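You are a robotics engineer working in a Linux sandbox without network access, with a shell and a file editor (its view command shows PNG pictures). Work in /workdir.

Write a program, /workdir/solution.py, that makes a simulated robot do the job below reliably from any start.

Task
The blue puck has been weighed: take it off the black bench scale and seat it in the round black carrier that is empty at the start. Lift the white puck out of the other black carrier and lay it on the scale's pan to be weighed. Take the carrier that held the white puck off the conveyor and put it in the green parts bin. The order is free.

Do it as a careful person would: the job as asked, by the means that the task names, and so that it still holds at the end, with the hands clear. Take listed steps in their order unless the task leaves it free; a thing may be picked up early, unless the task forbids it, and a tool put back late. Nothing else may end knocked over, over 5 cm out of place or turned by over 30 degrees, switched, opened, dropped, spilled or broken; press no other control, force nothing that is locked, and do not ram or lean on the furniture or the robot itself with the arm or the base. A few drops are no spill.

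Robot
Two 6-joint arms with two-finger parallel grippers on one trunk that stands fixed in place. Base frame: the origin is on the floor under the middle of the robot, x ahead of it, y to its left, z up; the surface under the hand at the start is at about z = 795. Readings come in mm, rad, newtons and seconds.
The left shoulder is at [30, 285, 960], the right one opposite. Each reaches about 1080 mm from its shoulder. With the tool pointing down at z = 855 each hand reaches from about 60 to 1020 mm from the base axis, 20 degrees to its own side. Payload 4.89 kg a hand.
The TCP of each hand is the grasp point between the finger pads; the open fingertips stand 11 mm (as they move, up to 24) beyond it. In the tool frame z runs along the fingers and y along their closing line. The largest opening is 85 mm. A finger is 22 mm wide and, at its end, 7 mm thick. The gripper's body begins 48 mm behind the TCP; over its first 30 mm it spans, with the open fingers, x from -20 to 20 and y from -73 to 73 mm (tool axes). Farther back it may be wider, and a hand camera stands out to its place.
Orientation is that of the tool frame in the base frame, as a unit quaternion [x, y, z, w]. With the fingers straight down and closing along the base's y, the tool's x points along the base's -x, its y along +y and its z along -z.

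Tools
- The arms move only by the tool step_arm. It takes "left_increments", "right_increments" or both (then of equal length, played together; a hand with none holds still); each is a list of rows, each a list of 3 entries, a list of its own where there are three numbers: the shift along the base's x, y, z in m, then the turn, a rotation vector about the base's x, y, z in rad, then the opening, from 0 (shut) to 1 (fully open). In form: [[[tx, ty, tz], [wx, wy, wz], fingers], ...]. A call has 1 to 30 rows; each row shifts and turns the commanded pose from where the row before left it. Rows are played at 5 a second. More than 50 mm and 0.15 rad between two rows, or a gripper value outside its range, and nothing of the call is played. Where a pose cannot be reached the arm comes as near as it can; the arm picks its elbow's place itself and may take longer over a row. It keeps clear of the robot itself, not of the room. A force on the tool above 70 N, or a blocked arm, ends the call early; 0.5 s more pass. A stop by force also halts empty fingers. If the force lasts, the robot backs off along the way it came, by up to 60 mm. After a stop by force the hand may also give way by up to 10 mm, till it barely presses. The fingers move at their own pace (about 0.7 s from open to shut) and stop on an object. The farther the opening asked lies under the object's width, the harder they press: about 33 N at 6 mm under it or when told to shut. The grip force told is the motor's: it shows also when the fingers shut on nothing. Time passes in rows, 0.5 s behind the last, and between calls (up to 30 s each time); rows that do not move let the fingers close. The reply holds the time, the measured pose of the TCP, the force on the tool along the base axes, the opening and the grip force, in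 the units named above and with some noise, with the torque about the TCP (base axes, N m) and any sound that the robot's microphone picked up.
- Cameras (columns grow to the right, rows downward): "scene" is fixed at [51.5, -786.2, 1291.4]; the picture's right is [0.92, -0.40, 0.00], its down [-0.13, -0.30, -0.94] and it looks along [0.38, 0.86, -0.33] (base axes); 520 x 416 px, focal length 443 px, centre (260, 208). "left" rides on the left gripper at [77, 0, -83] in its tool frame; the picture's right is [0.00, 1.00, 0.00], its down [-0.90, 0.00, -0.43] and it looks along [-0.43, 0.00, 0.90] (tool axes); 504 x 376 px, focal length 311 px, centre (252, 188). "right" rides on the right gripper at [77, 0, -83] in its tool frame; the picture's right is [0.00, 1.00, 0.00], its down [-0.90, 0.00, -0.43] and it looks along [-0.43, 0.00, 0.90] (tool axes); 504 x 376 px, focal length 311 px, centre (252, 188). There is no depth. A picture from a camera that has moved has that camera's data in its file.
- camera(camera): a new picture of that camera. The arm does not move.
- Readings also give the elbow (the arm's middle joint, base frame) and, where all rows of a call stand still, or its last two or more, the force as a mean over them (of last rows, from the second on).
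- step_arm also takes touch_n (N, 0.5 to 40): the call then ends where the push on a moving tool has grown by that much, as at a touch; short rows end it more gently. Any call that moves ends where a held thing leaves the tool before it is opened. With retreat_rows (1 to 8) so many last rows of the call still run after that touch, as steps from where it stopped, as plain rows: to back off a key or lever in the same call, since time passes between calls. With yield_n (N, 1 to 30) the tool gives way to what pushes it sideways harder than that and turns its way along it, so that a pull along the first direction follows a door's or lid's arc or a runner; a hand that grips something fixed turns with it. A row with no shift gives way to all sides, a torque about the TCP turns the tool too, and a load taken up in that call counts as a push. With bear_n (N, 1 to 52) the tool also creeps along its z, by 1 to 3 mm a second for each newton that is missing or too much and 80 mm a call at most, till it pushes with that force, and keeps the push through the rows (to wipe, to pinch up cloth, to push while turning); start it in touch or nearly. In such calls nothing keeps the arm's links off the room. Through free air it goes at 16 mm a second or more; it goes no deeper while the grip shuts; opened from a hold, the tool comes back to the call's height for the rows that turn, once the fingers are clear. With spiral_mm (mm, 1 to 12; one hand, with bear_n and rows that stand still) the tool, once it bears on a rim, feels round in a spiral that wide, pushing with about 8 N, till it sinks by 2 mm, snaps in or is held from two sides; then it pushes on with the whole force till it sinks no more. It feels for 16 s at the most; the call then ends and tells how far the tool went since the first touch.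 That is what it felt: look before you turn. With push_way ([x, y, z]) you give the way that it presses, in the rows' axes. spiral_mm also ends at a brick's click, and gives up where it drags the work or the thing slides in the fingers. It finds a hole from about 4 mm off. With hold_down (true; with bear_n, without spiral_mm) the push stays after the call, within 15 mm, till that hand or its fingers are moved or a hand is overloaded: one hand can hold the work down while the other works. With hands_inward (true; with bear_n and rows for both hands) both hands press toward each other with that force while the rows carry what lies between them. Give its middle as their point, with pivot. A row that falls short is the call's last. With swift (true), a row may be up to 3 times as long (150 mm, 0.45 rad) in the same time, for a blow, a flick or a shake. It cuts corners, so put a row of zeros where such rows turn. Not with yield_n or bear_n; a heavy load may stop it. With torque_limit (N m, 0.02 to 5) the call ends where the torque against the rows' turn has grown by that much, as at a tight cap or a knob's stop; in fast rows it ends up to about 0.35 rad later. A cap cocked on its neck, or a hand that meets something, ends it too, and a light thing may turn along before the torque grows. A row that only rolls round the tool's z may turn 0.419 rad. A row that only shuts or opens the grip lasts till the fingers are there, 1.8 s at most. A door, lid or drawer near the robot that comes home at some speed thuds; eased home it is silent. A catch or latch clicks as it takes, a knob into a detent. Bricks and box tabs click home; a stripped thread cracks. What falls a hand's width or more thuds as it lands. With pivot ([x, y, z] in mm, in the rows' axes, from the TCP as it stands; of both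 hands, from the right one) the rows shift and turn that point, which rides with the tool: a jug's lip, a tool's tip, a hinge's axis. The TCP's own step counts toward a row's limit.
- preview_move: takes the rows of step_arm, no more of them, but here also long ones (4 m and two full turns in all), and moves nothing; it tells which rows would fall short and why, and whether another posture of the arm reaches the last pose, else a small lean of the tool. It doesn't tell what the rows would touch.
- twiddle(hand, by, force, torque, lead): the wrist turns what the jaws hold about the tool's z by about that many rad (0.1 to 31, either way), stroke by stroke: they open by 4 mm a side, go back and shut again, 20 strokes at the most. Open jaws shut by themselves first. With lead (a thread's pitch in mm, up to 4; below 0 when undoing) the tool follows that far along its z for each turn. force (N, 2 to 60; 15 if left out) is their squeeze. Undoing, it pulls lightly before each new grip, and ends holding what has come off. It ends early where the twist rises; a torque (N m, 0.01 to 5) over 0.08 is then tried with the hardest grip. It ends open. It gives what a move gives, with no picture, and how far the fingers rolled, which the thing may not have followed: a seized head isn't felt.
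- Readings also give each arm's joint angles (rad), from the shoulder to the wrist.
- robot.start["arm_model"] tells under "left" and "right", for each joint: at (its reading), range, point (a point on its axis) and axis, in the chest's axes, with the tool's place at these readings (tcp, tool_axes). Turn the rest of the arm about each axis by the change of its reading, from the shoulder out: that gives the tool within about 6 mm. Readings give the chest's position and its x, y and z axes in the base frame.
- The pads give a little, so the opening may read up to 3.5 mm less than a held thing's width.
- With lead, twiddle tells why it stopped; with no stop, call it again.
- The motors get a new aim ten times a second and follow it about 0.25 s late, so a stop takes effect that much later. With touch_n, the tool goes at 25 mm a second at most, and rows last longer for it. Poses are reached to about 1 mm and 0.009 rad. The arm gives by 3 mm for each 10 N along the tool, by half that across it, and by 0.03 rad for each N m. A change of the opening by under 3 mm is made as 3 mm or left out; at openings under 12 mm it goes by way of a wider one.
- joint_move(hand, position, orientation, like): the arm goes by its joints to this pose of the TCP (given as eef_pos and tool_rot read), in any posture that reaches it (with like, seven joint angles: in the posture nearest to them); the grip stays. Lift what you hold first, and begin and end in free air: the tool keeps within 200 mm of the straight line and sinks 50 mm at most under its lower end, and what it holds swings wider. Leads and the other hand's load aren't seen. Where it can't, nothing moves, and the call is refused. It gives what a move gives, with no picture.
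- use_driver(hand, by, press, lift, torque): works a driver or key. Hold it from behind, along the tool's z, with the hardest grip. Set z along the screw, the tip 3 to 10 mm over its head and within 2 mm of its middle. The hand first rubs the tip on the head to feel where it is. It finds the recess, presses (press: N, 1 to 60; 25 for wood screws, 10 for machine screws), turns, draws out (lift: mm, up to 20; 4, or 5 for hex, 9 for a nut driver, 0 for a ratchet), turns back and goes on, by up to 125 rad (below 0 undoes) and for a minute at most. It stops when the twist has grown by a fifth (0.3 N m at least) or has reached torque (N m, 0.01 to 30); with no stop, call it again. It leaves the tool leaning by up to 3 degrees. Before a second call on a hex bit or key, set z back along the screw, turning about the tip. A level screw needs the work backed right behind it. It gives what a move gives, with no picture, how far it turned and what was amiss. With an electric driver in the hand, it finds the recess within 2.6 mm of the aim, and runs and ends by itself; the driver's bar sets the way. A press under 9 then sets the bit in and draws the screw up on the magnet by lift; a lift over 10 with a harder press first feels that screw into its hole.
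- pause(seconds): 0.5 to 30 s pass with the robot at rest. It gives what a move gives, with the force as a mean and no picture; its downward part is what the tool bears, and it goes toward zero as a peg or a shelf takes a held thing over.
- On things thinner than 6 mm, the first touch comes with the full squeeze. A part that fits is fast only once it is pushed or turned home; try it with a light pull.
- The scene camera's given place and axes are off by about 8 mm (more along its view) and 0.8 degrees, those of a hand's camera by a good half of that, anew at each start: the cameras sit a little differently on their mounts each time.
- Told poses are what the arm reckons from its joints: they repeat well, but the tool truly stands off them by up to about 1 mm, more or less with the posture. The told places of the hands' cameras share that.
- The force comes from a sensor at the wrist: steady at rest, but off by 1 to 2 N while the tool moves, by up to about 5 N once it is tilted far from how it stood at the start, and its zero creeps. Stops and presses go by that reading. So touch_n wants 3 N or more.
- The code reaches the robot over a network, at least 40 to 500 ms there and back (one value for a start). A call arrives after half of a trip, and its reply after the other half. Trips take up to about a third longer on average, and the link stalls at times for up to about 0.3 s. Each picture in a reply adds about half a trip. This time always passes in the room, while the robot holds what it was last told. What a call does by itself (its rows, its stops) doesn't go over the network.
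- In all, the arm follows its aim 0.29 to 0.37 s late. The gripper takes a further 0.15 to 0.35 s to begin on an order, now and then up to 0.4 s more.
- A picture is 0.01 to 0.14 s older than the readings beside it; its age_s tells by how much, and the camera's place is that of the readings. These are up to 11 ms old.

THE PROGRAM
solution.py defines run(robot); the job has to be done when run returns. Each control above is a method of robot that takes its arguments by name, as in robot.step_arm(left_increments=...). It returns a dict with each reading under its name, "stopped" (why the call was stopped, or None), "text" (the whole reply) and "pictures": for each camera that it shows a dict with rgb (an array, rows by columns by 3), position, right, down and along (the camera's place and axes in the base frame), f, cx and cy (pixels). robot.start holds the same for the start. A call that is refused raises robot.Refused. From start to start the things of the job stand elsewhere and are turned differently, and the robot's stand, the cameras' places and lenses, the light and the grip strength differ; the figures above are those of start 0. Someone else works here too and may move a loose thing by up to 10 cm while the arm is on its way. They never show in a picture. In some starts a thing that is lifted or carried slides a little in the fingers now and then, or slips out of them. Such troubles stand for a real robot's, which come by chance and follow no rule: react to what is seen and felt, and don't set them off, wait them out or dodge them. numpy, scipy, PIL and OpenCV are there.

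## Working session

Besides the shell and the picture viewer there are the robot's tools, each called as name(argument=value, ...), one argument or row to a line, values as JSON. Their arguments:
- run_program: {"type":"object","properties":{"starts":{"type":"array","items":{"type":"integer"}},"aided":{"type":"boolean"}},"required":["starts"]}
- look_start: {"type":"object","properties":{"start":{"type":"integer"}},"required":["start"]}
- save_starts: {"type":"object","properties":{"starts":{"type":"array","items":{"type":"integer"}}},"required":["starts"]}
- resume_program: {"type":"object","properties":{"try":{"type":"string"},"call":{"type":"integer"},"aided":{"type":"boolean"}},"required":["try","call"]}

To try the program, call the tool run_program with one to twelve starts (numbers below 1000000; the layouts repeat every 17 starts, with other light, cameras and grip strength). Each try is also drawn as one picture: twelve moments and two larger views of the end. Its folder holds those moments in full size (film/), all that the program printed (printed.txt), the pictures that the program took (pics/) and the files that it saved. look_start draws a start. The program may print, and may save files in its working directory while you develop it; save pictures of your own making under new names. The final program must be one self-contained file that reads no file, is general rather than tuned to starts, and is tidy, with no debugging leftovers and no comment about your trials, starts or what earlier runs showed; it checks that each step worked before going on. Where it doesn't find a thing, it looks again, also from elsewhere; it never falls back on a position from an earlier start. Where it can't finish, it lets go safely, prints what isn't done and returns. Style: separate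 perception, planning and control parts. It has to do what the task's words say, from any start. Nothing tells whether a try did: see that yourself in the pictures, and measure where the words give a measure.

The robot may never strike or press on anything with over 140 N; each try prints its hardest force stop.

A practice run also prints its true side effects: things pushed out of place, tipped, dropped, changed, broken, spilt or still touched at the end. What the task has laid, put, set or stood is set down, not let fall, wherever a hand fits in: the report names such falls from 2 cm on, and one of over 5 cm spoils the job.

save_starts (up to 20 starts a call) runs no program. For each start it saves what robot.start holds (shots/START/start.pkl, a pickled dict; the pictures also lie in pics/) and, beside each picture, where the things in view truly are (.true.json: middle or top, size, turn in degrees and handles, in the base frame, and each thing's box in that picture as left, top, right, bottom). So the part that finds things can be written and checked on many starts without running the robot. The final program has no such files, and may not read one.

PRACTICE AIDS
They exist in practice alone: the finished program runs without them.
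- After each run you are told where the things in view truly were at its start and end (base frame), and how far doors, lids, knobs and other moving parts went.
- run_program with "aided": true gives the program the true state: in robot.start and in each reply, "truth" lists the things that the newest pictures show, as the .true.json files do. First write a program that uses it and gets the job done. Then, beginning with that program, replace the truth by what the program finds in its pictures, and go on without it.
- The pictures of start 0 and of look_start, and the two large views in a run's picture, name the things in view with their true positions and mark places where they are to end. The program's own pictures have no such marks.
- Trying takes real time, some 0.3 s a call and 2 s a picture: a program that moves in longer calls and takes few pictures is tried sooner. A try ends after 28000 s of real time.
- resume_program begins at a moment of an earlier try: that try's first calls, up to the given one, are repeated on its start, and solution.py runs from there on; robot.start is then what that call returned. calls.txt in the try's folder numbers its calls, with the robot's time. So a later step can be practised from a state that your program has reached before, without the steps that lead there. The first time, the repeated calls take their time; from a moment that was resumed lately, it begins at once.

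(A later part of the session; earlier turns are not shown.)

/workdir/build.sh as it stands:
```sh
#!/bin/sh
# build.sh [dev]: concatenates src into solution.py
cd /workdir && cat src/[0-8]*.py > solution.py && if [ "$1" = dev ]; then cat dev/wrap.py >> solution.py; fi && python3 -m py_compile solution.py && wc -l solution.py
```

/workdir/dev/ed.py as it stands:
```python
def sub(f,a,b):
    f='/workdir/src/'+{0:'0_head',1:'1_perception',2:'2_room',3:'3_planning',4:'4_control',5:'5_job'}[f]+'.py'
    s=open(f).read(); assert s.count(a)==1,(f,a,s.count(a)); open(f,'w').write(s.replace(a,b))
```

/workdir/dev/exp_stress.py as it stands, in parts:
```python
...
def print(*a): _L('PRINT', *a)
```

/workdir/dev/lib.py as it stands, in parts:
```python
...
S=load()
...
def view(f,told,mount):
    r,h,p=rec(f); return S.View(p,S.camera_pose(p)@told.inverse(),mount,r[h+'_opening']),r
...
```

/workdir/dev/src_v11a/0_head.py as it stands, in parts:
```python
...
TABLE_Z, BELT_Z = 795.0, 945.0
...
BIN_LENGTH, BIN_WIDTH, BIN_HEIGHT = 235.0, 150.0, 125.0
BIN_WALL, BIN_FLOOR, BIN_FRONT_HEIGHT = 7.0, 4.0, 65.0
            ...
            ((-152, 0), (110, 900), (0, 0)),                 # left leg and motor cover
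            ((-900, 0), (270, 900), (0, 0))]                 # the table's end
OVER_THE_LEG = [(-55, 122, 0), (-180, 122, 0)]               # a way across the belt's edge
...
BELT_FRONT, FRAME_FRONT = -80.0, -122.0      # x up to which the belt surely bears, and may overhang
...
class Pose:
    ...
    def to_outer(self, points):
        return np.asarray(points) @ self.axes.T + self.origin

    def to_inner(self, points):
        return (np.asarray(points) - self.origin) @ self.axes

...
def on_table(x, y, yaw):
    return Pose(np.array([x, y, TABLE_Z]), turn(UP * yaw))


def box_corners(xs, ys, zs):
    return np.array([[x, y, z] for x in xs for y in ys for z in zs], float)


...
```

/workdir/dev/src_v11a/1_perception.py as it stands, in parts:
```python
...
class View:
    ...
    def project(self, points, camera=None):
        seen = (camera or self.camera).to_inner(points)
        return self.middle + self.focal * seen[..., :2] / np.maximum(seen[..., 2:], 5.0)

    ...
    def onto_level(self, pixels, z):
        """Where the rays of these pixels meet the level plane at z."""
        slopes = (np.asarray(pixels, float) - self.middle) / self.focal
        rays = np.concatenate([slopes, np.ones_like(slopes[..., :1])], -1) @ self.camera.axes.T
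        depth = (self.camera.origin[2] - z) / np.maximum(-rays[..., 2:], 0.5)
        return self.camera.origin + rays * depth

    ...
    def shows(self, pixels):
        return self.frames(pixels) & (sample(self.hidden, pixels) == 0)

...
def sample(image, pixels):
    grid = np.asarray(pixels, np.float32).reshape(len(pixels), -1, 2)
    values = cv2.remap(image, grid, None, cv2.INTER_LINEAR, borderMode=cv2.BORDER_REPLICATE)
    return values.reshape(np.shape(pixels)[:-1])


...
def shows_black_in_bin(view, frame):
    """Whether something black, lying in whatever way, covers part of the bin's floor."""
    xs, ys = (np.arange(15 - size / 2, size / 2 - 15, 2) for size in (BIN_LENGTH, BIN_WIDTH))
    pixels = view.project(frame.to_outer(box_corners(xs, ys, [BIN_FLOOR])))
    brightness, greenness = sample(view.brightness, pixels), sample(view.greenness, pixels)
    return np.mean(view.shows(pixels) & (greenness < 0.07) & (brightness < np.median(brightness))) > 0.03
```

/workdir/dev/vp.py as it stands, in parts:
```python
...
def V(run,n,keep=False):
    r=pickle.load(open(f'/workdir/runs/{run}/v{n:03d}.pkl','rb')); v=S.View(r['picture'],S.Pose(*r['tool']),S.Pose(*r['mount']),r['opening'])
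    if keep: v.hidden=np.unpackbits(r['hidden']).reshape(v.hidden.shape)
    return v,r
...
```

```bash
cd /workdir; for s in 1 2 5 9; do echo == $s; grep "DROP\|FOUND\|RESULT\|INBIN\|PRINT" runs/077_start$s/log.txt | grep -v forced | cut -c1-170; done
```

```text
== 1
PRINT Setback: the blue puck slipped out of the fingers.
DROP white puck [-155, 122, 188] bin [-136, 153, 188]
RESULT white True
DROP conveyor's carrier [-238, 79, 176] bin [-52, 112, 176]
FOUND [-275, -8, 6] 0  truth [([-276, -7, 6], 0), ([-396, -424, 6], 0)]
FOUND [-8, -1, 156] 0  truth [([-10, 0, 157], 0), ([-396, -424, 6], 0)]
RESULT 0 True 72
DROP conveyor's carrier [-99, 25, 180] bin [-93, 256, 180]
FOUND [-207, 11, 6] 0  truth [([-208, 12, 6], 180), ([-396, -424, 6], 0)]
PRINT Setback: the fingers met something on their way down to the conveyor's carrier.
FOUND [-207, 11, 6] 0  truth [([-208, 12, 6], 180), ([-396, -424, 6], 0)]
FOUND [-8, -1, 155] 0  truth [([-10, 0, 157], 0), ([-396, -424, 6], 0)]
RESULT 1 True 119
DROP conveyor's carrier [-100, 23, 180] bin [-91, 257, 180]
FOUND [-134, 3, 6] 0  truth [([-135, 4, 6], 180), ([-396, -424, 6], 0)]
PRINT Setback: the fingers met something on their way down to the conveyor's carrier.
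FOUND [-134, 3, 6] 0  truth [([-135, 4, 6], 180), ([-396, -424, 6], 0)]
FOUND [-10, -1, 155] 0  truth [([-12, 0, 157], 0), ([-396, -424, 6], 0)]
RESULT 2 True 137
DROP conveyor's carrier [-115, 35, 179] bin [-91, 237, 179]
PRINT Setback: the fingers met something on their way down to the conveyor's carrier.
PRINT Setback: the carrier did not rise with the fingers.
PRINT Setback: the fingers met something on their way down to the conveyor's carrier.
PRINT Setback: the conveyor's carrier slipped out of the fingers.
RESULT 3 True 233
== 2
DROP white puck [-180, 122, 118] bin [95, 209, 118]
RESULT white True
PRINT Setback: the conveyor's carrier slipped out of the fingers.
DROP conveyor's carrier [-133, 47, 179] bin [181, 230, 179]
FOUND [-251, 0, 6] 0  truth [([-251, 0, 6], 180), ([-228, -470, 6], 0)]
PRINT Setback: the fingers met something on their way down to the conveyor's carrier.
FOUND [-251, -1, 6] 0  truth []
PRINT Setback: the conveyor's carrier slipped out of the fingers.
FOUND [-359, -30, 6] 0  truth [([-359, -30, 6], 0), ([-228, -470, 6], 0)]
FOUND [-8, 0, 156] 0  truth [([-8, 0, 157], 0), ([-228, -470, 6], 0)]
RESULT 0 True 185
DROP conveyor's carrier [-324, 124, 175] bin [48, 73, 175]
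FOUND [-79, 26, 156] 0  truth [([-79, 27, 157], 0), ([-228, -470, 6], 0)]
PRINT Setback: the conveyor's carrier slipped out of the fingers.
FOUND [-80, 24, 156] 0  truth [([-80, 24, 157], 0), ([-228, -470, 6], 0)]
FOUND [-11, 0, 156] 0  truth [([-11, 0, 157], 0), ([-228, -470, 6], 0)]
RESULT 1 True 99
DROP conveyor's carrier [-331, 129, 171] bin [41, 68, 171]
PRINT Setback: the conveyor's carrier is nowhere to be seen.
RESULT 2 False 149
== 5
DROP white puck [-155, 122, 187] bin [-116, -243, 187]
RESULT white True
DROP conveyor's carrier [-244, 116, 173] bin [-112, -154, 173]
FOUND [-261, 61, 6] 0  truth [([-262, 60, 6], 0), ([-209, -455, 6], 0)]
FOUND [-8, 0, 156] 0  truth [([-9, 0, 157], 0), ([-209, -455, 6], 0)]
RESULT 0 True 67
DROP conveyor's carrier [-274, 117, 172] bin [-108, -124, 172]
FOUND [-258, 298, 6] 0  truth [([-258, 298, 6], 0), ([-209, -455, 6], 0)]
PRINT Setback: the fingers missed the conveyor's carrier.
PRINT Setback: the conveyor's carrier is nowhere to be seen.
RESULT 1 False 148
== 9
DROP white puck [-130, 122, 187] bin [-310, -133, 187]
RESULT white True
DROP conveyor's carrier [-196, 51, 177] bin [-292, -38, 177]
FOUND [-275, 87, 6] 0  truth [([-275, 86, 6], 0), ([-322, -513, 6], 0)]
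PRINT Setback: the conveyor's carrier slipped out of the fingers.
FOUND [-275, 87, 6] 0  truth [([-275, 86, 6], 0), ([-322, -513, 6], 0)]
PRINT Setback: the conveyor's carrier slipped out of the fingers.
FOUND [-275, 86, 6] 0  truth [([-274, 85, 6], 0), ([-322, -513, 6], 0)]
FOUND [-10, 1, 155] 0  truth [([-10, -1, 157], 0), ([-322, -513, 6], 0)]
RESULT 0 True 113
PRINT Setback: the conveyor's carrier slipped out of the fingers.
DROP conveyor's carrier [-95, 14, 184] bin [-397, -60, 184]
FOUND [-168, 51, 6] 0  truth [([-167, 50, 6], 180), ([-322, -513, 6], 0)]
PRINT Setback: the fingers met something on their way down to the conveyor's carrier.
FOUND [-168, 52, 6] 0  truth [([-167, 50, 6], 180), ([-322, -513, 6], 0)]
PRINT Setback: the conveyor's carrier slipped out of the fingers.
FOUND [-216, -64, 6] 0  truth [([-215, -65, 6], 0), ([-322, -513, 6], 0)]
FOUND [-11, 0, 155] 0  truth [([-11, -1, 157], 0), ([-322, -513, 6], 0)]
RESULT 1 True 161
DROP conveyor's carrier [-158, 42, 178] bin [-328, -51, 178]
FOUND [-224, 70, 6] 0  truth [([-224, 69, 6], 0), ([-322, -513, 6], 0)]
FOUND [-11, 2, 155] 0  truth [([-11, 0, 157], 0), ([-322, -513, 6], 0)]
RESULT 2 True 58
DROP conveyor's carrier [-349, 96, 176] bin [-139, 5, 176]
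PRINT Setback: the fingers met something on their way down to the conveyor's carrier.
PRINT Setback: the conveyor's carrier slipped out of the fingers.
RESULT 3 True 175
```

```bash
cd /workdir; grep -n -A22 "DROP conveyor's carrier \[-274" runs/077_start5/log.txt | cut -c1-200; grep -n "spot bin\|PIC" runs/077_start2/log.txt | tail -5 | cut -c1-200; cat dev/vp.py
```

```text
159:DROP conveyor's carrier [-274, 117, 172] bin [-108, -124, 172]
160-PRINT Setback: forced.
161-184 t221.5 left 1  [587.4, 332.9, 1002.8] yaw 15 tip 14 F [-0.4, -0.4, 0.9] o 20.3 
162-185 pause {'seconds': 1.0} 
163-187 t224.6 left 3  [604.1, 295.9, 1009.6] yaw 0 tip 0 F [-0.4, 0.4, 0.6] o 20.3 
164-188 t226.4 left 1  [604.0, 295.8, 1009.4] yaw 0 tip 0 F [-0.8, 0.5, 0.0] o 85.0 
165-190 PIC 28 left [604.0, 295.8, 1009.4]  | puck[687, -290, 812] carrier[688, -290, 803] puck[587, -90, 822] K[639, 463, 801] bin[484, 375, 857] S[570, -85, 804] K[688, -290, 801]
166-   spot conveyor's carrier [638.7, 463.7, 801.5] tilt 0 sup 0.81 0.9s
167-192 t230.4 left 4  [645.6, 462.8, 1009.6] yaw 0 tip 0 F [-0.7, 0.0, -0.4] o 85.0 
168-194 PIC 29 left [645.7, 462.6, 1009.7]  | puck[687, -290, 812] carrier[688, -290, 803] puck[587, -90, 822] K[639, 463, 801] bin[484, 375, 857] K[688, -290, 801]
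169-   spot conveyor's carrier [639.1, 462.8, 801.5] tilt 0 sup 0.85 0.1s
170-FOUND [-258, 298, 6] 0  truth [([-258, 298, 6], 0), ([-209, -455, 6], 0)]
171-195 t234.6 left 1  [645.7, 462.7, 1009.7] yaw 0 tip 0 F [-0.9, 0.0, -0.4] o 25.4 
172-197 t236.5 left 5  [650.4, 505.4, 861.1] yaw -15 tip 0 F [-1.0, 0.3, 0.3] o 25.4 
173-199 PIC 30 left [650.4, 505.3, 861.2]  | puck[687, -290, 812] carrier[688, -290, 803] puck[587, -90, 822] K[639, 463, 801] bin[484, 375, 857] K[688, -290, 801]
174-   spot conveyor's carrier [639.3, 462.5, 801.5] tilt 0 sup 0.90 0.1s
175-200 t238.8 left 1  [651.0, 504.8, 860.2] yaw -15 tip 0 F [-1.4, 0.0, 0.0] o 25.4 
176-201 t242.2 left 13 {'touch_n': 4.0} [651.1, 504.7, 822.9] yaw -15 tip 0 F [-0.4, 0.2, 0.5] o 25.4 
177-202 t243.2 left 1  [651.0, 504.7, 822.8] yaw -15 tip 0 F [-0.3, 0.2, 0.5] o 25.4 
178-203 t244.7 left 1  [651.0, 504.7, 822.8] yaw -15 tip 0 F [-0.5, 0.2, 0.2] o 0.0 
179-PRINT Setback: the fingers missed the conveyor's carrier.
180-204 t246.1 left 1  [651.0, 504.6, 822.9] yaw -15 tip 0 F [-0.6, 0.3, 0.2] o 14.0 
181-205 t247.1 left 1  [651.1, 504.7, 843.5] yaw -15 tip 0 F [-0.4, 0.3, -0.2] o 14.0 
330:378 PIC 56 right [234.2, -354.7, 1170.6]  | puck[618, -355, 812] carrier[617, -356, 803] puck[538, -134, 822] K[500, 243, 848]79 bin[435, 261, 857]
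333:382 PIC 57 right [574.8, -403.4, 1171.8]  | puck[618, -355, 812] carrier[617, -356, 803] puck[538, -134, 822] K[500, 243, 848]79 K[617, -356, 801] bin[435, 261, 857]
336:386 PIC 58 right [404.3, -623.4, 1171.2]  | puck[618, -355, 812] carrier[617, -356, 803] puck[538, -134, 822] K[500, 243, 848]79 bin[435, 261, 857]
340:392 PIC 59 left [405.3, 259.0, 1185.4]  | puck[618, -355, 812] carrier[617, -356, 803] puck[538, -134, 822] K[500, 243, 848]79 bin[435, 261, 857] K[617, -356, 801]
341:   spot bin [438.0, 262.2, 795.0] yaw -71.6 0.2s
from lib import *
def V(run,n,keep=False):
    r=pickle.load(open(f'/workdir/runs/{run}/v{n:03d}.pkl','rb')); v=S.View(r['picture'],S.Pose(*r['tool']),S.Pose(*r['mount']),r['opening'])
    if keep: v.hidden=np.unpackbits(r['hidden']).reshape(v.hidden.shape)
    return v,r
if __name__=='__main__':
    ims=[]
    for a in sys.argv[1:]:
        run,ns=a.split(':')
        for n in ns.split(','):
            v,r=V(run,int(n)); im=v.picture['rgb'][:,:,::-1].copy(); cv2.putText(im,f'{run} {n}',(5,18),0,0.5,(0,255,255),2); ims.append(im)
    sheet(ims,min(3,len(ims)) if len(ims)!=4 else 2)
```

```bash
cd /workdir/dev; n=$(grep -A8 "DROP conveyor's carrier \[-331" ../runs/077_start2/log.txt | grep -m1 -o "PIC [0-9]*" | cut -c5-); echo $n; python3 vp.py 077_start5:28,29,31 077_start2:$n,$((n+1)),59
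```

```text
45
```

View /workdir/dev/z.png

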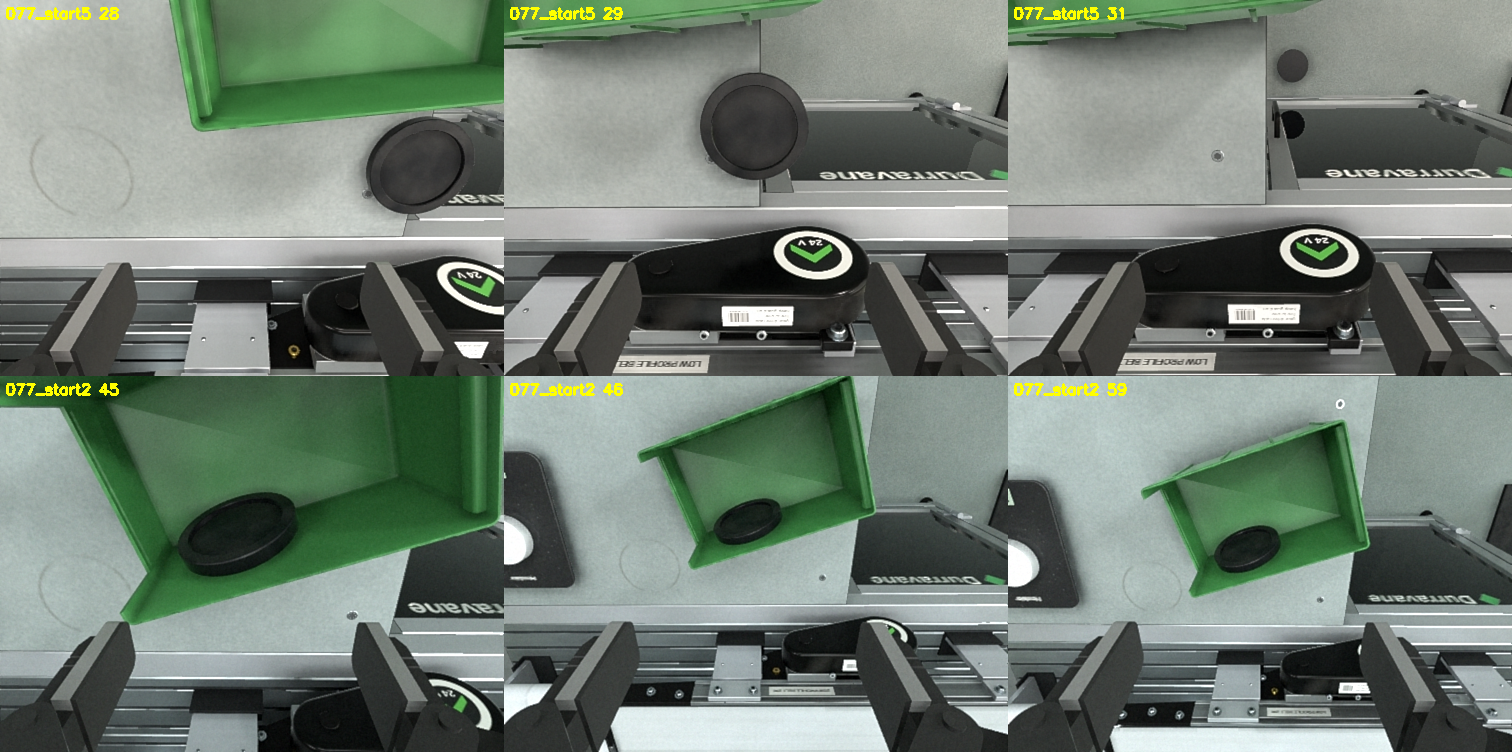

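```bash
cd /workdir/dev; cat > t33.py <<'E'
from vp import *
for run,n,W,pts in [('077_start5',29,(896,164),[(256,30),(256,200)]),('074_start146',2,(846,114),[(325,50),(312,280),(20,53)]),('074_start149',1,(896,214),[(428,59),(10,65)]),('077_start2',59,(846,114),[(371,2),(336,248)])]:
    v,r=V(run,n); print(run,np.round(v.onto_level(pts,795)[:,:2]-W).tolist())
E
python3 t33.py; python3 vp.py 077_start2:56,57,58
```

```text
077_start5 [[-340.0, 304.0], [-178.0, 305.0]]
074_start146 [[-585.0, 303.0], [-169.0, 317.0], [-584.0, -125.0]]
074_start149 [[-591.0, 307.0], [-586.0, -280.0]]
077_start2 [[-566.0, 306.0], [-172.0, 306.0]]
```

View /workdir/dev/z.png

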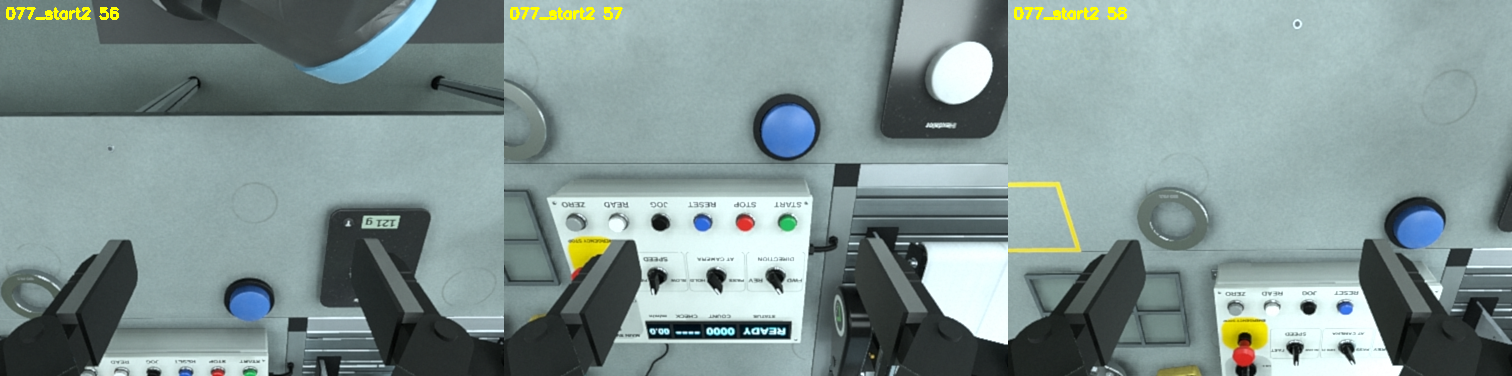

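```bash
cd /workdir/dev; cat > e4.py <<'E'
from ed import sub
sub(0, '''BELT_FRONT, FRAME_FRONT = -80.0, -122.0      # x up to which the belt surely bears, and may overhang
''', '''BELT_FRONT, FRAME_FRONT = -80.0, -122.0      # x up to which the belt surely bears, and may overhang
TABLE_FRONT, TABLE_END = -565.0, 285.0       # x and y up to which the table surely bears
''')
sub(2, '''        """How far a place at the belt's height lies out beyond the part of it that surely bears."""
        if self.conveyor is None or place[2] < BELT_Z:
            return 0.0
        return max(0.0, BELT_FRONT - self.conveyor.to_inner(place)[0])
''', '''        """How far a place lies out beyond the part of the belt or table that surely bears."""
        x, y, _ = self.conveyor.to_inner(place)
        return max(0.0, BELT_FRONT - x) if place[2] > BELT_Z else max(0.0, TABLE_FRONT - x, y - TABLE_END)
''')
sub(1, '''    """Whether something black, lying in whatever way, covers part of the bin's floor."""
    xs, ys = (np.arange(15 - size / 2, size / 2 - 15, 2) for size in (BIN_LENGTH, BIN_WIDTH))
    pixels = view.project(frame.to_outer(box_corners(xs, ys, [BIN_FLOOR])))
''', '''    """Whether something black, lying or leaning in whatever way, shows in the lower part of the bin."""
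    xs, ys = (np.arange(10 - size / 2, size / 2 - 10, 2) for size in (BIN_LENGTH, BIN_WIDTH))
    pixels = view.project(frame.to_outer(box_corners(xs, ys, [BIN_FRONT_HEIGHT - 10])))
''')
E
PYTHONPATH=. python3 e4.py; cd ..; ./build.sh; cat > dev/t34.py <<'E'
from vp import *
import re,glob
def share(view,frame):
    xs, ys = (np.arange(10 - size / 2, size / 2 - 10, 2) for size in (S.BIN_LENGTH, S.BIN_WIDTH))
    pixels = view.project(frame.to_outer(S.box_corners(xs, ys, [S.BIN_FRONT_HEIGHT - 10])))
    b, g = S.sample(view.brightness, pixels), S.sample(view.greenness, pixels)
    return np.mean(view.shows(pixels) & (g < 0.07) & (b < np.median(b)))
E_,F_=[],[]
for f in sorted(glob.glob('/workdir/runs/07[4-7]_start*/log.txt')+glob.glob('/workdir/runs/06[278]_start*/log.txt')+glob.glob('/workdir/runs/042_start*/log.txt')):
    run=f.split('/')[-2]; L=open(f).read().split('\n')
    for i,l in enumerate(L):
        m=re.search(r'spot bin (\[[^\]]*\]) yaw (\S+)',l)
        if not m or 'PIC' not in L[i-1] or 'held' in L[i-1]: continue
        n=int(re.search(r'PIC (\d+)',L[i-1]).group(1))
        if n==1: continue
        try: v,r=V(run,n)
        except Exception: continue
        c=eval(m.group(1)); s=share(v,S.on_table(c[0],c[1],np.radians(float(m.group(2)))))
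        (E_ if n<6 else F_).append((round(s,3),run,n))
print('empty',len(E_),sorted(E_)[-6:]); print('later',len(F_),sorted(F_)[:12])
E
cd dev; python3 t34.py
```

```text
1876 solution.py
empty 80 [(np.float64(0.0), '076_start168', 2), (np.float64(0.0), '076_start169', 2), (np.float64(0.0), '077_start1', 2), (np.float64(0.0), '077_start2', 2), (np.float64(0.0), '077_start5', 2), (np.float64(0.0), '077_start9', 2)]
later 180 [(np.float64(0.0), '042_start106', 28), (np.float64(0.0), '042_start106', 44), (np.float64(0.0), '042_start106', 63), (np.float64(0.0), '042_start109', 27), (np.float64(0.0), '042_start109', 30), (np.float64(0.0), '042_start109', 33), (np.float64(0.0), '042_start109', 36), (np.float64(0.0), '042_start109', 39), (np.float64(0.0), '042_start109', 42), (np.float64(0.0), '042_start109', 45), (np.float64(0.0), '042_start109', 48), (np.float64(0.0), '042_start109', 54)]
```

```bash
cd /workdir/dev; cat >> t34.py <<'E'
print([(float(s),r,n) for s,r,n in sorted(F_) if 0<s<0.25][:14]); print(sorted({r for s,r,n in F_ if s==0})); print([(float(s),n) for s,r,n in F_ if r=='077_start2'])
E
python3 t34.py | tail -3
```

```text
[(0.032, '077_start2', 59), (0.183, '076_start164', 30), (0.187, '076_start164', 24), (0.189, '062_start115', 22), (0.189, '062_start115', 28), (0.201, '062_start120', 27), (0.202, '062_start120', 21), (0.202, '067_start128', 21), (0.204, '067_start128', 27), (0.206, '074_start154', 22), (0.206, '074_start154', 28), (0.206, '076_start165', 21), (0.207, '068_start138', 29), (0.208, '042_start103', 30)]
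['042_start106', '042_start109', '042_start110', '067_start114', '067_start125', '067_start131', '068_start137', '068_start139', '068_start140', '074_start146', '076_start164', '077_start1', '077_start5', '077_start9']
[(0.032, 59)]
```

```bash
cd /workdir; sed -i 's/(brightness < np.median(brightness))) > 0.03/(brightness < np.median(brightness))) > 0.01/' src/1_perception.py; sed -i 's/((-900, 0), (270, 900), (0, 0))\]/((-900, 0), (285, 900), (0, 0))]/' src/0_head.py; grep -n "> 0.01$" src/1_perception.py; cp -r src dev/src_v11b; ./build.sh dev; cat dev/exp_stress.py >> solution.py; python3 -m py_compile solution.py
```

```text
485:    return np.mean(view.shows(pixels) & (greenness < 0.07) & (brightness < np.median(brightness))) > 0.01
1930 solution.py
```

run_program(
  starts=[3,7,10,11,14,15],
  aided=true,
)

```text
start 3: the program ran to its end; ended at 686 s after 461 calls; force stops 0; side effects: none; picture: runs/078_start3/film.png
truly, at the start (base frame, mm): puck middle [538.0, -85.0, 822.0], turned -90.0 degrees; carrier top [483.0, -320.0, 803.0], turned -7.0 degrees; puck middle [846.0, 164.0, 963.0], turned -90.0 degrees; bench scale pan top [538.0, -85.0, 813.0], turned -90.0 degrees; puck carrier middle [846.0, 164.0, 952.0], turned -90.0 degrees; good bin top [488.0, 154.0, 799.0], turned -163.0 degrees; parts bin middle [488.0, 154.0, 857.0], turned -163.0 degrees; bench scale tare button middle [434.0, -140.0, 814.0], slid to -0.0 (shut 0.0, open 2.0); start button middle [739.0, -305.0, 874.0], slid to -0.0 (shut 0.0, open 4.0); bench scale middle [520.0, -85.0, 804.0], turned -90.0 degrees; puck carrier middle [483.0, -320.0, 801.0], turned -7.0 degrees; stop button middle [739.0, -367.0, 874.0], slid to -0.0 (shut 0.0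, open 4.0)
truly, at the end (base frame, mm): puck middle [483.0, -320.0, 812.0], turned -90.0 degrees; carrier top [483.0, -320.0, 803.0], turned -7.0 degrees; puck middle [542.0, -86.0, 822.0], turned -91.0 degrees; bench scale pan top [538.0, -85.0, 813.0], turned -90.0 degrees; puck carrier middle [486.0, 170.0, 805.0], turned 115.0 degrees; good bin top [486.0, 154.0, 799.0], turned -163.0 degrees; parts bin middle [486.0, 154.0, 857.0], turned -163.0 degrees; stop button middle [739.0, -367.0, 874.0], slid to -0.0 (shut 0.0, open 4.0); reset button middle [739.0, -429.0, 874.0], slid to -0.0 (shut 0.0, open 4.0); start button middle [739.0, -305.0, 874.0], slid to -0.0 (shut 0.0, open 4.0); jog button middle [739.0, -491.0, 874.0], slid to -0.0 (shut 0.0, open 4.0); puck carrier middle [483.0, -320.0, 801.0], turned -7.0 degrees; bench scale middle [520.0, -85.0, 804.0], turned -90.0 degrees
truly, parts that move: bench scale tare button slides from 0 (shut) to 2 (open) mm: -0 at the start, -0 to -0 on the way, -0 at the end; start button slides from 0 (shut) to 4 (open) mm: -0 at the start, -0 to -0 on the way, -0 at the end; stop button slides from 0 (shut) to 4 (open) mm: -0 at the start, -0 to -0 on the way, -0 at the end; reset button slides from 0 (shut) to 4 (open) mm: -0 at the start, -0 to -0 on the way, -0 at the end; jog button slides from 0 (shut) to 4 (open) mm: -0 at the start, -0 to -0 on the way, -0 at the end; direction switch turns from -30 (shut) to 30 (open) degrees: -30 at the start, -30 to -30 on the way, -30 at the end; camera hold switch turns from -30 (shut) to 30 (open) degrees: -30 at the start, -30 to -30 on the way, -30 at the end; zero button slides from 0 (shut) to 4 (open) mm: -0 at the start, -0 to -0 on the way, -0 at the end

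start 7: the program ran to its end; ended at 190 s after 156 calls; force stops 0; side effects: none; picture: runs/078_start7/film.png
truly, at the start (base frame, mm): puck middle [538.0, -35.0, 822.0], turned -90.0 degrees; carrier top [484.0, -203.0, 803.0], turned 0.0 degrees; puck middle [846.0, 214.0, 963.0], turned -90.0 degrees; bench scale pan top [538.0, -35.0, 813.0], turned -90.0 degrees; puck carrier middle [846.0, 214.0, 952.0], turned -90.0 degrees; good bin top [395.0, 380.0, 799.0], turned -2.0 degrees; bench scale tare button middle [434.0, -90.0, 814.0], slid to -0.0 (shut 0.0, open 2.0); parts bin middle [395.0, 380.0, 857.0], turned -2.0 degrees; start button middle [739.0, -255.0, 874.0], slid to -0.0 (shut 0.0, open 4.0); bench scale middle [520.0, -35.0, 804.0], turned -90.0 degrees; puck carrier middle [484.0, -203.0, 801.0], turned 0.0 degrees; reset button middle [739.0, -379.0, 874.0], slid to -0.0 (shut 0.0, open 4.0); direction switch middle [840.0, -270.0, 881.0], turned to -30.0 degrees (shut -30.0, open 30.0)
truly, at the end (base frame, mm): puck middle [484.0, -203.0, 812.0], turned -90.0 degrees; carrier top [484.0, -203.0, 803.0], turned 0.0 degrees; puck middle [538.0, -31.0, 822.0], turned -85.0 degrees; bench scale pan top [538.0, -35.0, 813.0], turned -90.0 degrees; puck carrier middle [375.0, 353.0, 805.0], turned -64.0 degrees; good bin top [395.0, 380.0, 799.0], turned -2.0 degrees; parts bin middle [395.0, 380.0, 857.0], turned -2.0 degrees; start button middle [739.0, -255.0, 874.0], slid to -0.0 (shut 0.0, open 4.0); puck carrier middle [484.0, -203.0, 801.0], turned 0.0 degrees
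truly, parts that move: bench scale tare button slides from 0 (shut) to 2 (open) mm: -0 at the start, -0 to -0 on the way, -0 at the end; start button slides from 0 (shut) to 4 (open) mm: -0 at the start, -0 to -0 on the way, -0 at the end; reset button slides from 0 (shut) to 4 (open) mm: -0 at the start, -0 to -0 on the way, -0 at the end; direction switch turns from -30 (shut) to 30 (open) degrees: -30 at the start, -30 to -30 on the way, -30 at the end; stop button slides from 0 (shut) to 4 (open) mm: -0 at the start, -0 to -0 on the way, -0 at the end; jog button slides from 0 (shut) to 4 (open) mm: -0 at the start, -0 to -0 on the way, -0 at the end; camera hold switch turns from -30 (shut) to 30 (open) degrees: -30 at the start, -30 to -30 on the way, -30 at the end; speed dial turns from -60 (shut) to 60 (open) degrees: 0 at the start, 0 to 0 on the way, 0 at the end

start 10: the program ran to its end; ended at 606 s after 459 calls; force stops 0; side effects: none; picture: runs/078_start10/film.png
truly, at the start (base frame, mm): puck middle [538.0, -135.0, 822.0], turned -90.0 degrees; carrier top [458.0, -299.0, 803.0], turned -67.0 degrees; puck middle [846.0, 114.0, 963.0], turned -90.0 degrees; bench scale pan top [538.0, -135.0, 813.0], turned -90.0 degrees; puck carrier middle [846.0, 114.0, 952.0], turned -90.0 degrees; bench scale tare button middle [434.0, -190.0, 814.0], slid to -0.0 (shut 0.0, open 2.0); puck carrier middle [458.0, -299.0, 801.0], turned -67.0 degrees; bench scale middle [520.0, -135.0, 804.0], turned -90.0 degrees; start button middle [739.0, -355.0, 874.0], slid to -0.0 (shut 0.0, open 4.0); parts bin middle [356.0, 312.0, 857.0], turned -134.0 degrees; stop button middle [739.0, -417.0, 874.0], slid to -0.0 (shut 0.0,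 open 4.0)
truly, at the end (base frame, mm): puck middle [457.0, -298.0, 812.0], turned -93.0 degrees; carrier top [458.0, -299.0, 803.0], turned -67.0 degrees; puck middle [538.0, -138.0, 822.0], turned -89.0 degrees; bench scale pan top [538.0, -135.0, 813.0], turned -90.0 degrees; puck carrier middle [461.0, 227.0, 843.0], turned 112.0 degrees; good bin top [356.0, 312.0, 799.0], turned -134.0 degrees; parts bin middle [356.0, 312.0, 857.0], turned -134.0 degrees; start button middle [739.0, -355.0, 874.0], slid to -0.0 (shut 0.0, open 4.0); puck carrier middle [458.0, -299.0, 801.0], turned -67.0 degrees
truly, parts that move: bench scale tare button slides from 0 (shut) to 2 (open) mm: -0 at the start, -0 to -0 on the way, -0 at the end; start button slides from 0 (shut) to 4 (open) mm: -0 at the start, -0 to -0 on the way, -0 at the end; stop button slides from 0 (shut) to 4 (open) mm: -0 at the start, -0 to -0 on the way, -0 at the end; direction switch turns from -30 (shut) to 30 (open) degrees: -30 at the start, -30 to -30 on the way, -30 at the end; camera hold switch turns from -30 (shut) to 30 (open) degrees: -30 at the start, -30 to -30 on the way, -30 at the end; reset button slides from 0 (shut) to 4 (open) mm: -0 at the start, -0 to -0 on the way, -0 at the end; jog button slides from 0 (shut) to 4 (open) mm: -0 at the start, -0 to -0 on the way, -0 at the end; read button slides from 0 (shut) to 4 (open) mm: -0 at the start, -0 to -0 on the way, -0 at the end

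start 11: the program ran to its end; ended at 610 s after 373 calls; force stops 0; side effects: none; picture: runs/078_start11/film.png
truly, at the start (base frame, mm): puck middle [488.0, -135.0, 822.0], turned -90.0 degrees; carrier top [504.0, -310.0, 803.0], turned 121.0 degrees; puck middle [796.0, 114.0, 963.0], turned -90.0 degrees; bench scale pan top [488.0, -135.0, 813.0], turned -90.0 degrees; puck carrier middle [796.0, 114.0, 952.0], turned -90.0 degrees; good bin top [411.0, 295.0, 799.0], turned 46.0 degrees; start button middle [689.0, -355.0, 874.0], slid to -0.0 (shut 0.0, open 4.0); stop button middle [689.0, -417.0, 874.0], slid to -0.0 (shut 0.0, open 4.0); reset button middle [689.0, -479.0, 874.0], slid to -0.0 (shut 0.0, open 4.0); direction switch middle [790.0, -370.0, 881.0], turned to -30.0 degrees (shut -30.0, open 30.0); jog button middle [689.0, -541.0, 874.0], slid to -0.0 (shut 0.0, open 4.0); camera hold switch middle [790.0, -465.0, 881.0], turned to -30.0 degrees (shut -30.0, open 30.0); parts bin middle [411.0, 295.0, 857.0], turned 46.0 degrees; puck carrier middle [504.0, -310.0, 801.0], turned 121.0 degrees; read button middle [689.0, -603.0, 874.0], slid to -0.0 (shut 0.0, open 4.0); speed dial middle [790.0, -560.0, 881.0], turned to 0.0 degrees (shut -60.0, open 60.0)
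truly, at the end (base frame, mm): puck middle [504.0, -310.0, 812.0], turned -95.0 degrees; carrier top [504.0, -310.0, 803.0], turned 121.0 degrees; puck middle [489.0, -139.0, 822.0], turned -90.0 degrees; bench scale pan top [488.0, -135.0, 813.0], turned -90.0 degrees; puck carrier middle [438.0, 280.0, 805.0], turned -35.0 degrees; good bin top [409.0, 297.0, 799.0], turned 46.0 degrees; parts bin middle [409.0, 297.0, 857.0], turned 46.0 degrees; stop button middle [689.0, -417.0, 874.0], slid to -0.0 (shut 0.0, open 4.0); start button middle [689.0, -355.0, 874.0], slid to -0.0 (shut 0.0, open 4.0); puck carrier middle [504.0, -310.0, 801.0], turned 121.0 degrees
truly, parts that move: start button slides from 0 (shut) to 4 (open) mm: -0 at the start, -0 to -0 on the way, -0 at the end; stop button slides from 0 (shut) to 4 (open) mm: -0 at the start, -0 to -0 on the way, -0 at the end; reset button slides from 0 (shut) to 4 (open) mm: -0 at the start, -0 to -0 on the way, -0 at the end; direction switch turns from -30 (shut) to 30 (open) degrees: -30 at the start, -30 to -30 on the way, -30 at the end; jog button slides from 0 (shut) to 4 (open) mm: -0 at the start, -0 to -0 on the way, -0 at the end; camera hold switch turns from -30 (shut) to 30 (open) degrees: -30 at the start, -30 to -30 on the way, -30 at the end; read button slides from 0 (shut) to 4 (open) mm: -0 at the start, -0 to -0 on the way, -0 at the end; speed dial turns from -60 (shut) to 60 (open) degrees: 0 at the start, 0 to 0 on the way, 0 at the end

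start 14: the program ran to its end; ended at 239 s after 192 calls; force stops 0; side effects: none; picture: runs/078_start14/film.png
truly, at the start (base frame, mm): puck middle [588.0, -85.0, 822.0], turned -90.0 degrees; carrier top [605.0, -278.0, 803.0], turned 99.0 degrees; puck middle [896.0, 164.0, 963.0], turned -90.0 degrees; bench scale pan top [588.0, -85.0, 813.0], turned -90.0 degrees; puck carrier middle [896.0, 164.0, 952.0], turned -90.0 degrees; good bin top [537.0, 370.0, 799.0], turned 21.0 degrees; bench scale tare button middle [484.0, -140.0, 814.0], slid to -0.0 (shut 0.0, open 2.0); puck carrier middle [605.0, -278.0, 801.0], turned 99.0 degrees; bench scale middle [570.0, -85.0, 804.0], turned -90.0 degrees; parts bin middle [537.0, 370.0, 857.0], turned 21.0 degrees; start button middle [789.0, -305.0, 874.0], slid to -0.0 (shut 0.0, open 4.0); stop button middle [789.0, -367.0, 874.0], slid to -0.0 (shut 0.0, open 4.0)
truly, at the end (base frame, mm): puck middle [606.0, -278.0, 812.0], turned -90.0 degrees; carrier top [605.0, -278.0, 803.0], turned 99.0 degrees; puck middle [591.0, -88.0, 822.0], turned -92.0 degrees; bench scale pan top [588.0, -85.0, 813.0], turned -90.0 degrees; puck carrier middle [570.0, 318.0, 805.0], turned -127.0 degrees; good bin top [537.0, 370.0, 799.0], turned 21.0 degrees; start button middle [789.0, -305.0, 874.0], slid to -0.0 (shut 0.0, open 4.0); parts bin middle [537.0, 370.0, 857.0], turned 21.0 degrees; puck carrier middle [605.0, -278.0, 801.0], turned 99.0 degrees
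truly, parts that move: bench scale tare button slides from 0 (shut) to 2 (open) mm: -0 at the start, -0 to -0 on the way, -0 at the end; start button slides from 0 (shut) to 4 (open) mm: -0 at the start, -0 to -0 on the way, -0 at the end; stop button slides from 0 (shut) to 4 (open) mm: -0 at the start, -0 to -0 on the way, -0 at the end; reset button slides from 0 (shut) to 4 (open) mm: -0 at the start, -0 to -0 on the way, -0 at the end; direction switch turns from -30 (shut) to 30 (open) degrees: -30 at the start, -30 to -30 on the way, -30 at the end; camera hold switch turns from -30 (shut) to 30 (open) degrees: -30 at the start, -30 to -30 on the way, -30 at the end; speed dial turns from -60 (shut) to 60 (open) degrees: 0 at the start, 0 to 0 on the way, 0 at the end; emergency stop knob slides from 0 (shut) to 8 (open) mm: 0 at the start, 0 to 0 on the way, 0 at the end

start 15: the program ran to its end; ended at 720 s after 417 calls; force stops 1, the hardest at 70 N; side effects: none; picture: runs/078_start15/film.png
truly, at the start (base frame, mm): puck middle [588.0, -135.0, 822.0], turned -90.0 degrees; carrier top [370.0, -190.0, 803.0], turned -78.0 degrees; puck middle [896.0, 114.0, 963.0], turned -90.0 degrees; bench scale pan top [588.0, -135.0, 813.0], turned -90.0 degrees; puck carrier middle [896.0, 114.0, 952.0], turned -90.0 degrees; good bin top [414.0, 150.0, 799.0], turned 107.0 degrees; bench scale tare button middle [484.0, -190.0, 814.0], slid to -0.0 (shut 0.0, open 2.0); parts bin middle [414.0, 150.0, 857.0], turned 107.0 degrees; puck carrier middle [370.0, -190.0, 801.0], turned -78.0 degrees; bench scale middle [570.0, -135.0, 804.0], turned -90.0 degrees; start button middle [789.0, -355.0, 874.0], slid to -0.0 (shut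 0.0, open 4.0)
truly, at the end (base frame, mm): puck middle [369.0, -190.0, 812.0], turned -90.0 degrees; carrier top [370.0, -190.0, 803.0], turned -78.0 degrees; puck middle [586.0, -136.0, 822.0], turned -90.0 degrees; bench scale pan top [588.0, -135.0, 813.0], turned -90.0 degrees; puck carrier middle [401.0, 139.0, 805.0], turned -110.0 degrees; good bin top [414.0, 150.0, 799.0], turned 107.0 degrees; parts bin middle [414.0, 150.0, 857.0], turned 107.0 degrees; stop button middle [789.0, -417.0, 874.0], slid to -0.0 (shut 0.0, open 4.0); reset button middle [789.0, -479.0, 874.0], slid to -0.0 (shut 0.0, open 4.0); start button middle [789.0, -355.0, 874.0], slid to -0.0 (shut 0.0, open 4.0); jog button middle [789.0, -541.0, 874.0], slid to -0.0 (shut 0.0, open 4.0); read button middle [789.0, -603.0, 874.0], slid to -0.0 (shut 0.0, open 4.0)
truly, parts that move: bench scale tare button slides from 0 (shut) to 2 (open) mm: -0 at the start, -0 to -0 on the way, -0 at the end; start button slides from 0 (shut) to 4 (open) mm: -0 at the start, -0 to -0 on the way, -0 at the end; stop button slides from 0 (shut) to 4 (open) mm: -0 at the start, -0 to -0 on the way, -0 at the end; reset button slides from 0 (shut) to 4 (open) mm: -0 at the start, -0 to -0 on the way, -0 at the end; jog button slides from 0 (shut) to 4 (open) mm: -0 at the start, -0 to -0 on the way, -0 at the end; read button slides from 0 (shut) to 4 (open) mm: -0 at the start, -0 to -0 on the way, -0 at the end; direction switch turns from -30 (shut) to 30 (open) degrees: -30 at the start, -30 to -30 on the way, -30 at the end
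```

```bash
cd /workdir; for s in 3 7 10 11 14 15; do echo == $s; grep "DROP\|FOUND\|RESULT\|INBIN\|PRINT" runs/078_start$s/log.txt | grep -v "forced\|FOUND \[-[0-9]*, -\?[0-9], 15[5-7]\]\|RESULT white True" | sed "s/conveyor's carrier/K/; s/PRINT Setback: //; s/, (\[-[0-9]*, -[3-5][0-9]*, 6\], 0)//; s/the fingers met something on their way down to/blocked/" | cut -c1-130; done; grep -n -B6 -A3 "70 N\|above" runs/078_start15/log.txt | cut -c1-210
```

```text
== 3
the blue puck slipped out of the fingers.
the white puck slipped out of the fingers.
DROP white puck [-180, 122, 163] bin [72, -209, 163]
DROP K [-179, -9, 178] bin [-53, -170, 178]
FOUND [-239, 27, 6] 0  truth [([-239, 27, 6], 0)]
RESULT 0 True 70
DROP K [-96, -4, 179] bin [-73, -251, 179]
FOUND [-151, 8, 6] 0  truth [([-151, 7, 6], 180)]
blocked the K.
FOUND [-150, 8, 6] 0  truth [([-151, 8, 6], 180)]
the carrier did not rise with the fingers.
FOUND [-180, 22, 6] 0  truth [([-180, 22, 6], 180)]
blocked the K.
FOUND [-180, 22, 6] 0  truth []
the carrier did not rise with the fingers.
FOUND [-200, 88, 6] 0  truth [([-200, 88, 6], 180)]
blocked the K.
FOUND [-200, 88, 6] 0  truth [([-200, 88, 6], 180)]
RESULT 1 True 280
DROP K [-182, -13, 178] bin [-56, -167, 178]
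FOUND [-243, 36, 6] 0  truth [([-243, 36, 6], 0)]
the K slipped out of the fingers.
RESULT 2 True 67
DROP K [-209, -6, 177] bin [-41, -142, 177]
RESULT 3 True 79
== 7
DROP white puck [-180, 122, 95] bin [34, 271, 95]
DROP K [-388, 123, 174] bin [40, 63, 174]
FOUND [-471, 139, 6] 0 inbin truth [([-472, 139, 10], 180)]
blocked the K.
FOUND [-471, 139, 6] 0 inbin truth [([-472, 139, 10], 180)]
no hand can get at the K.
RESULT 0 False 68
== 10
DROP white puck [-180, 122, 187] bin [-277, -159, 187]
DROP K [-186, -1, 177] bin [-357, -67, 177]
FOUND [-206, 13, 6] 0  truth [([-207, 12, 6], 0)]
the K slipped out of the fingers.
FOUND [-180, 6, 6] 0  truth [([-180, 5, 6], 0)]
RESULT 0 True 88
DROP K [-358, 89, 175] bin [-172, -13, 175]
FOUND [-385, 30, 6] 0  truth [([-385, 30, 6], 180)]
blocked the K.
FOUND [-385, 31, 6] 0  truth [([-385, 30, 6], 180)]
the K slipped out of the fingers.
FOUND [-227, 27, 6] 0  truth [([-227, 27, 6], 0)]
the K slipped out of the fingers.
FOUND [-186, 24, 6] 0  truth [([-187, 23, 6], 0)]
the K slipped out of the fingers.
FOUND [-280, -58, 6] 0  truth [([-280, -58, 6], 0)]
RESULT 1 True 204
DROP K [-214, 53, 178] bin [-300, -86, 178]
FOUND [-290, 93, 6] 0  truth [([-290, 93, 6], 0)]
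RESULT 2 True 63
DROP K [-401, 126, 173] bin [-115, -9, 173]
the K is nowhere to be seen.
RESULT 3 False 127
== 11
DROP white puck [-180, 122, 164] bin [186, 101, 164]
DROP K [-261, 88, 173] bin [152, 19, 173]
FOUND [-283, 102, 46] 69  truth [([-281, 99, 48], 69)]
RESULT 0 True 182
DROP K [-211, 64, 174] bin [205, 37, 174]
FOUND [-222, 80, 6] 0  truth [([-223, 81, 6], 0)]
RESULT 1 True 74
DROP K [-139, 28, 184] bin [281, 62, 184]
FOUND [-191, 62, 6] 0  truth [([-192, 63, 6], 0)]
RESULT 2 True 75
DROP K [-181, 43, 183] bin [241, 43, 183]
RESULT 3 True 115
== 14
DROP white puck [-130, 122, 188] bin [159, 184, 188]
DROP K [-208, 28, 177] bin [219, 78, 177]
FOUND [-246, 53, 6] 0  truth [([-246, 53, 6], 0)]
RESULT 0 True 61
DROP K [-295, 88, 174] bin [133, 17, 174]
FOUND [-326, 154, 6] 0 inbin truth [([-327, 154, 10], 0)]
no hand can get at the K.
RESULT 1 False 53
== 15
DROP white puck [-180, 122, 131] bin [314, -6, 131]
DROP K [-391, -97, 176] bin [49, -154, 176]
FOUND [-443, -118, 6] 0  truth [([-443, -117, 6], 0)]
RESULT 0 True 82
DROP K [-172, -35, 179] bin [277, -158, 179]
FOUND [-210, -54, 6] 0  truth [([-211, -53, 6], 0)]
RESULT 1 True 77
DROP K [-103, -26, 180] bin [345, -169, 180]
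FOUND [-134, -25, 6] 0  truth [([-135, -25, 6], 180)]
blocked the K.
FOUND [-134, -25, 6] 0  truth [([-134, -25, 6], 180)]
the carrier did not rise with the fingers.
FOUND [-175, 4, 6] 0  truth [([-175, 4, 6], 180)]
blocked the K.
FOUND [-174, 4, 6] 0  truth [([-175, 4, 6], 180)]
RESULT 2 True 222
DROP K [-403, -38, 173] bin [54, -95, 173]
blocked the K.
RESULT 3 True 173
235-261 preview left left hand would fall short: row 13 (row 13: joint 3 at its end (1 is at the shoulder); short by 9.0 mm and 0.0 rad; no clear posture reaches the last 
236-263 t428.0 left 4  [725.1, 111.1, 850.9] yaw 15 tip 13 F [-0.2, 0.0, -0.6] o 85.2 
237-265 PIC 35 left [725.1, 111.1, 850.8]  | puck[369, -190, 812] carrier[370, -190, 803] puck[586, -136, 822] K[720, 123, 801]180 S[570, -135, 804] bin[414, 150, 857]
238-   spot conveyor's carrier [720.2, 122.8, 801.5] tilt 0 sup 0.82 0.1s
239-266 t432.6 left 1  [724.3, 112.2, 849.7] yaw 15 tip 13 F [0.0, 0.4, 0.3] o 85.2 
240-267 t436.3 left 14 {'touch_n': 4.0} [732.2, 116.3, 817.0] yaw 15 tip 13 F [0.0, 0.3, 0.5] o 85.2 stopped in row 14 (left hand): the force on the tool changed by as much as was a
241:268 t440.9 left 29 {'bear_n': 42.0, 'push_way': [-0.0, -0.0, -1.0]} [733.2, 121.0, 820.6] yaw 15 tip 13 F [-0.3, 0.0, 4.9] o 79.5 stopped in row 17 (left hand): the force on the tool passed its limit at 70 
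242-PRINT Setback: the carrier did not rise with the fingers.
243-269 t442.8 left 1  [732.8, 120.4, 837.8] yaw 15 tip 13 F [-0.9, -0.1, 0.3] o 84.0 
244-271 t445.3 left 5  [727.8, 119.4, 1002.0] yaw 0 tip 0 F [-0.7, 0.1, -0.8] o 84.0 
```

```bash
cd /workdir/dev; grep -A40 "DROP conveyor's carrier \[-401" ../runs/078_start10/log.txt | grep "PIC\|spot" | cut -c1-150 | head -14; n=$(grep -A8 "DROP conveyor's carrier \[-401" ../runs/078_start10/log.txt | grep -m1 -o "PIC [0-9]*" | cut -c5-); python3 vp.py 078_start10:$n,$((n+1)),$((n+2)),$((n+3)),$((n+4)),$((n+5))
```

```text
388 PIC 52 left [418.6, 259.4, 1008.3]  | puck[457, -298, 812] carrier[458, -299, 803] puck[538, -138, 822] K[461, 227, 843]76 bin[356, 312, 857] K[45
   spot conveyor's carrier None 1.0s
392 PIC 53 left [370.4, 260.3, 1192.1]  | puck[457, -298, 812] carrier[458, -299, 803] puck[538, -138, 822] K[461, 227, 843]76 bin[356, 312, 857] K[45
   spot conveyor's carrier None 1.3s
396 PIC 54 left [346.8, 271.8, 1178.9]  | puck[457, -298, 812] carrier[458, -299, 803] puck[538, -138, 822] K[461, 227, 843]76 bin[356, 312, 857] K[45
   spot conveyor's carrier None 1.3s
400 PIC 55 left [566.8, 402.4, 1178.3]  | puck[457, -298, 812] carrier[458, -299, 803] puck[538, -138, 822] K[461, 227, 843]76 bin[356, 312, 857] K[45
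   spot conveyor's carrier None 1.3s
404 PIC 56 left [226.9, 51.4, 1178.0]  | puck[457, -298, 812] carrier[458, -299, 803] puck[538, -138, 822] K[461, 227, 843]76 K[458, -299, 801] bin[35
   spot conveyor's carrier None 1.2s
410 PIC 57 left [347.6, 482.1, 1179.6]  | puck[457, -298, 812] carrier[458, -299, 803] puck[538, -138, 822] K[461, 227, 843]76 bin[356, 312, 857] K[45
   spot conveyor's carrier None 1.2s
414 PIC 58 left [566.3, 52.9, 1178.4]  | puck[457, -298, 812] carrier[458, -299, 803] puck[538, -138, 822] K[461, 227, 843]76 S[520, -135, 804] K[458,
   spot conveyor's carrier None 1.5s
```

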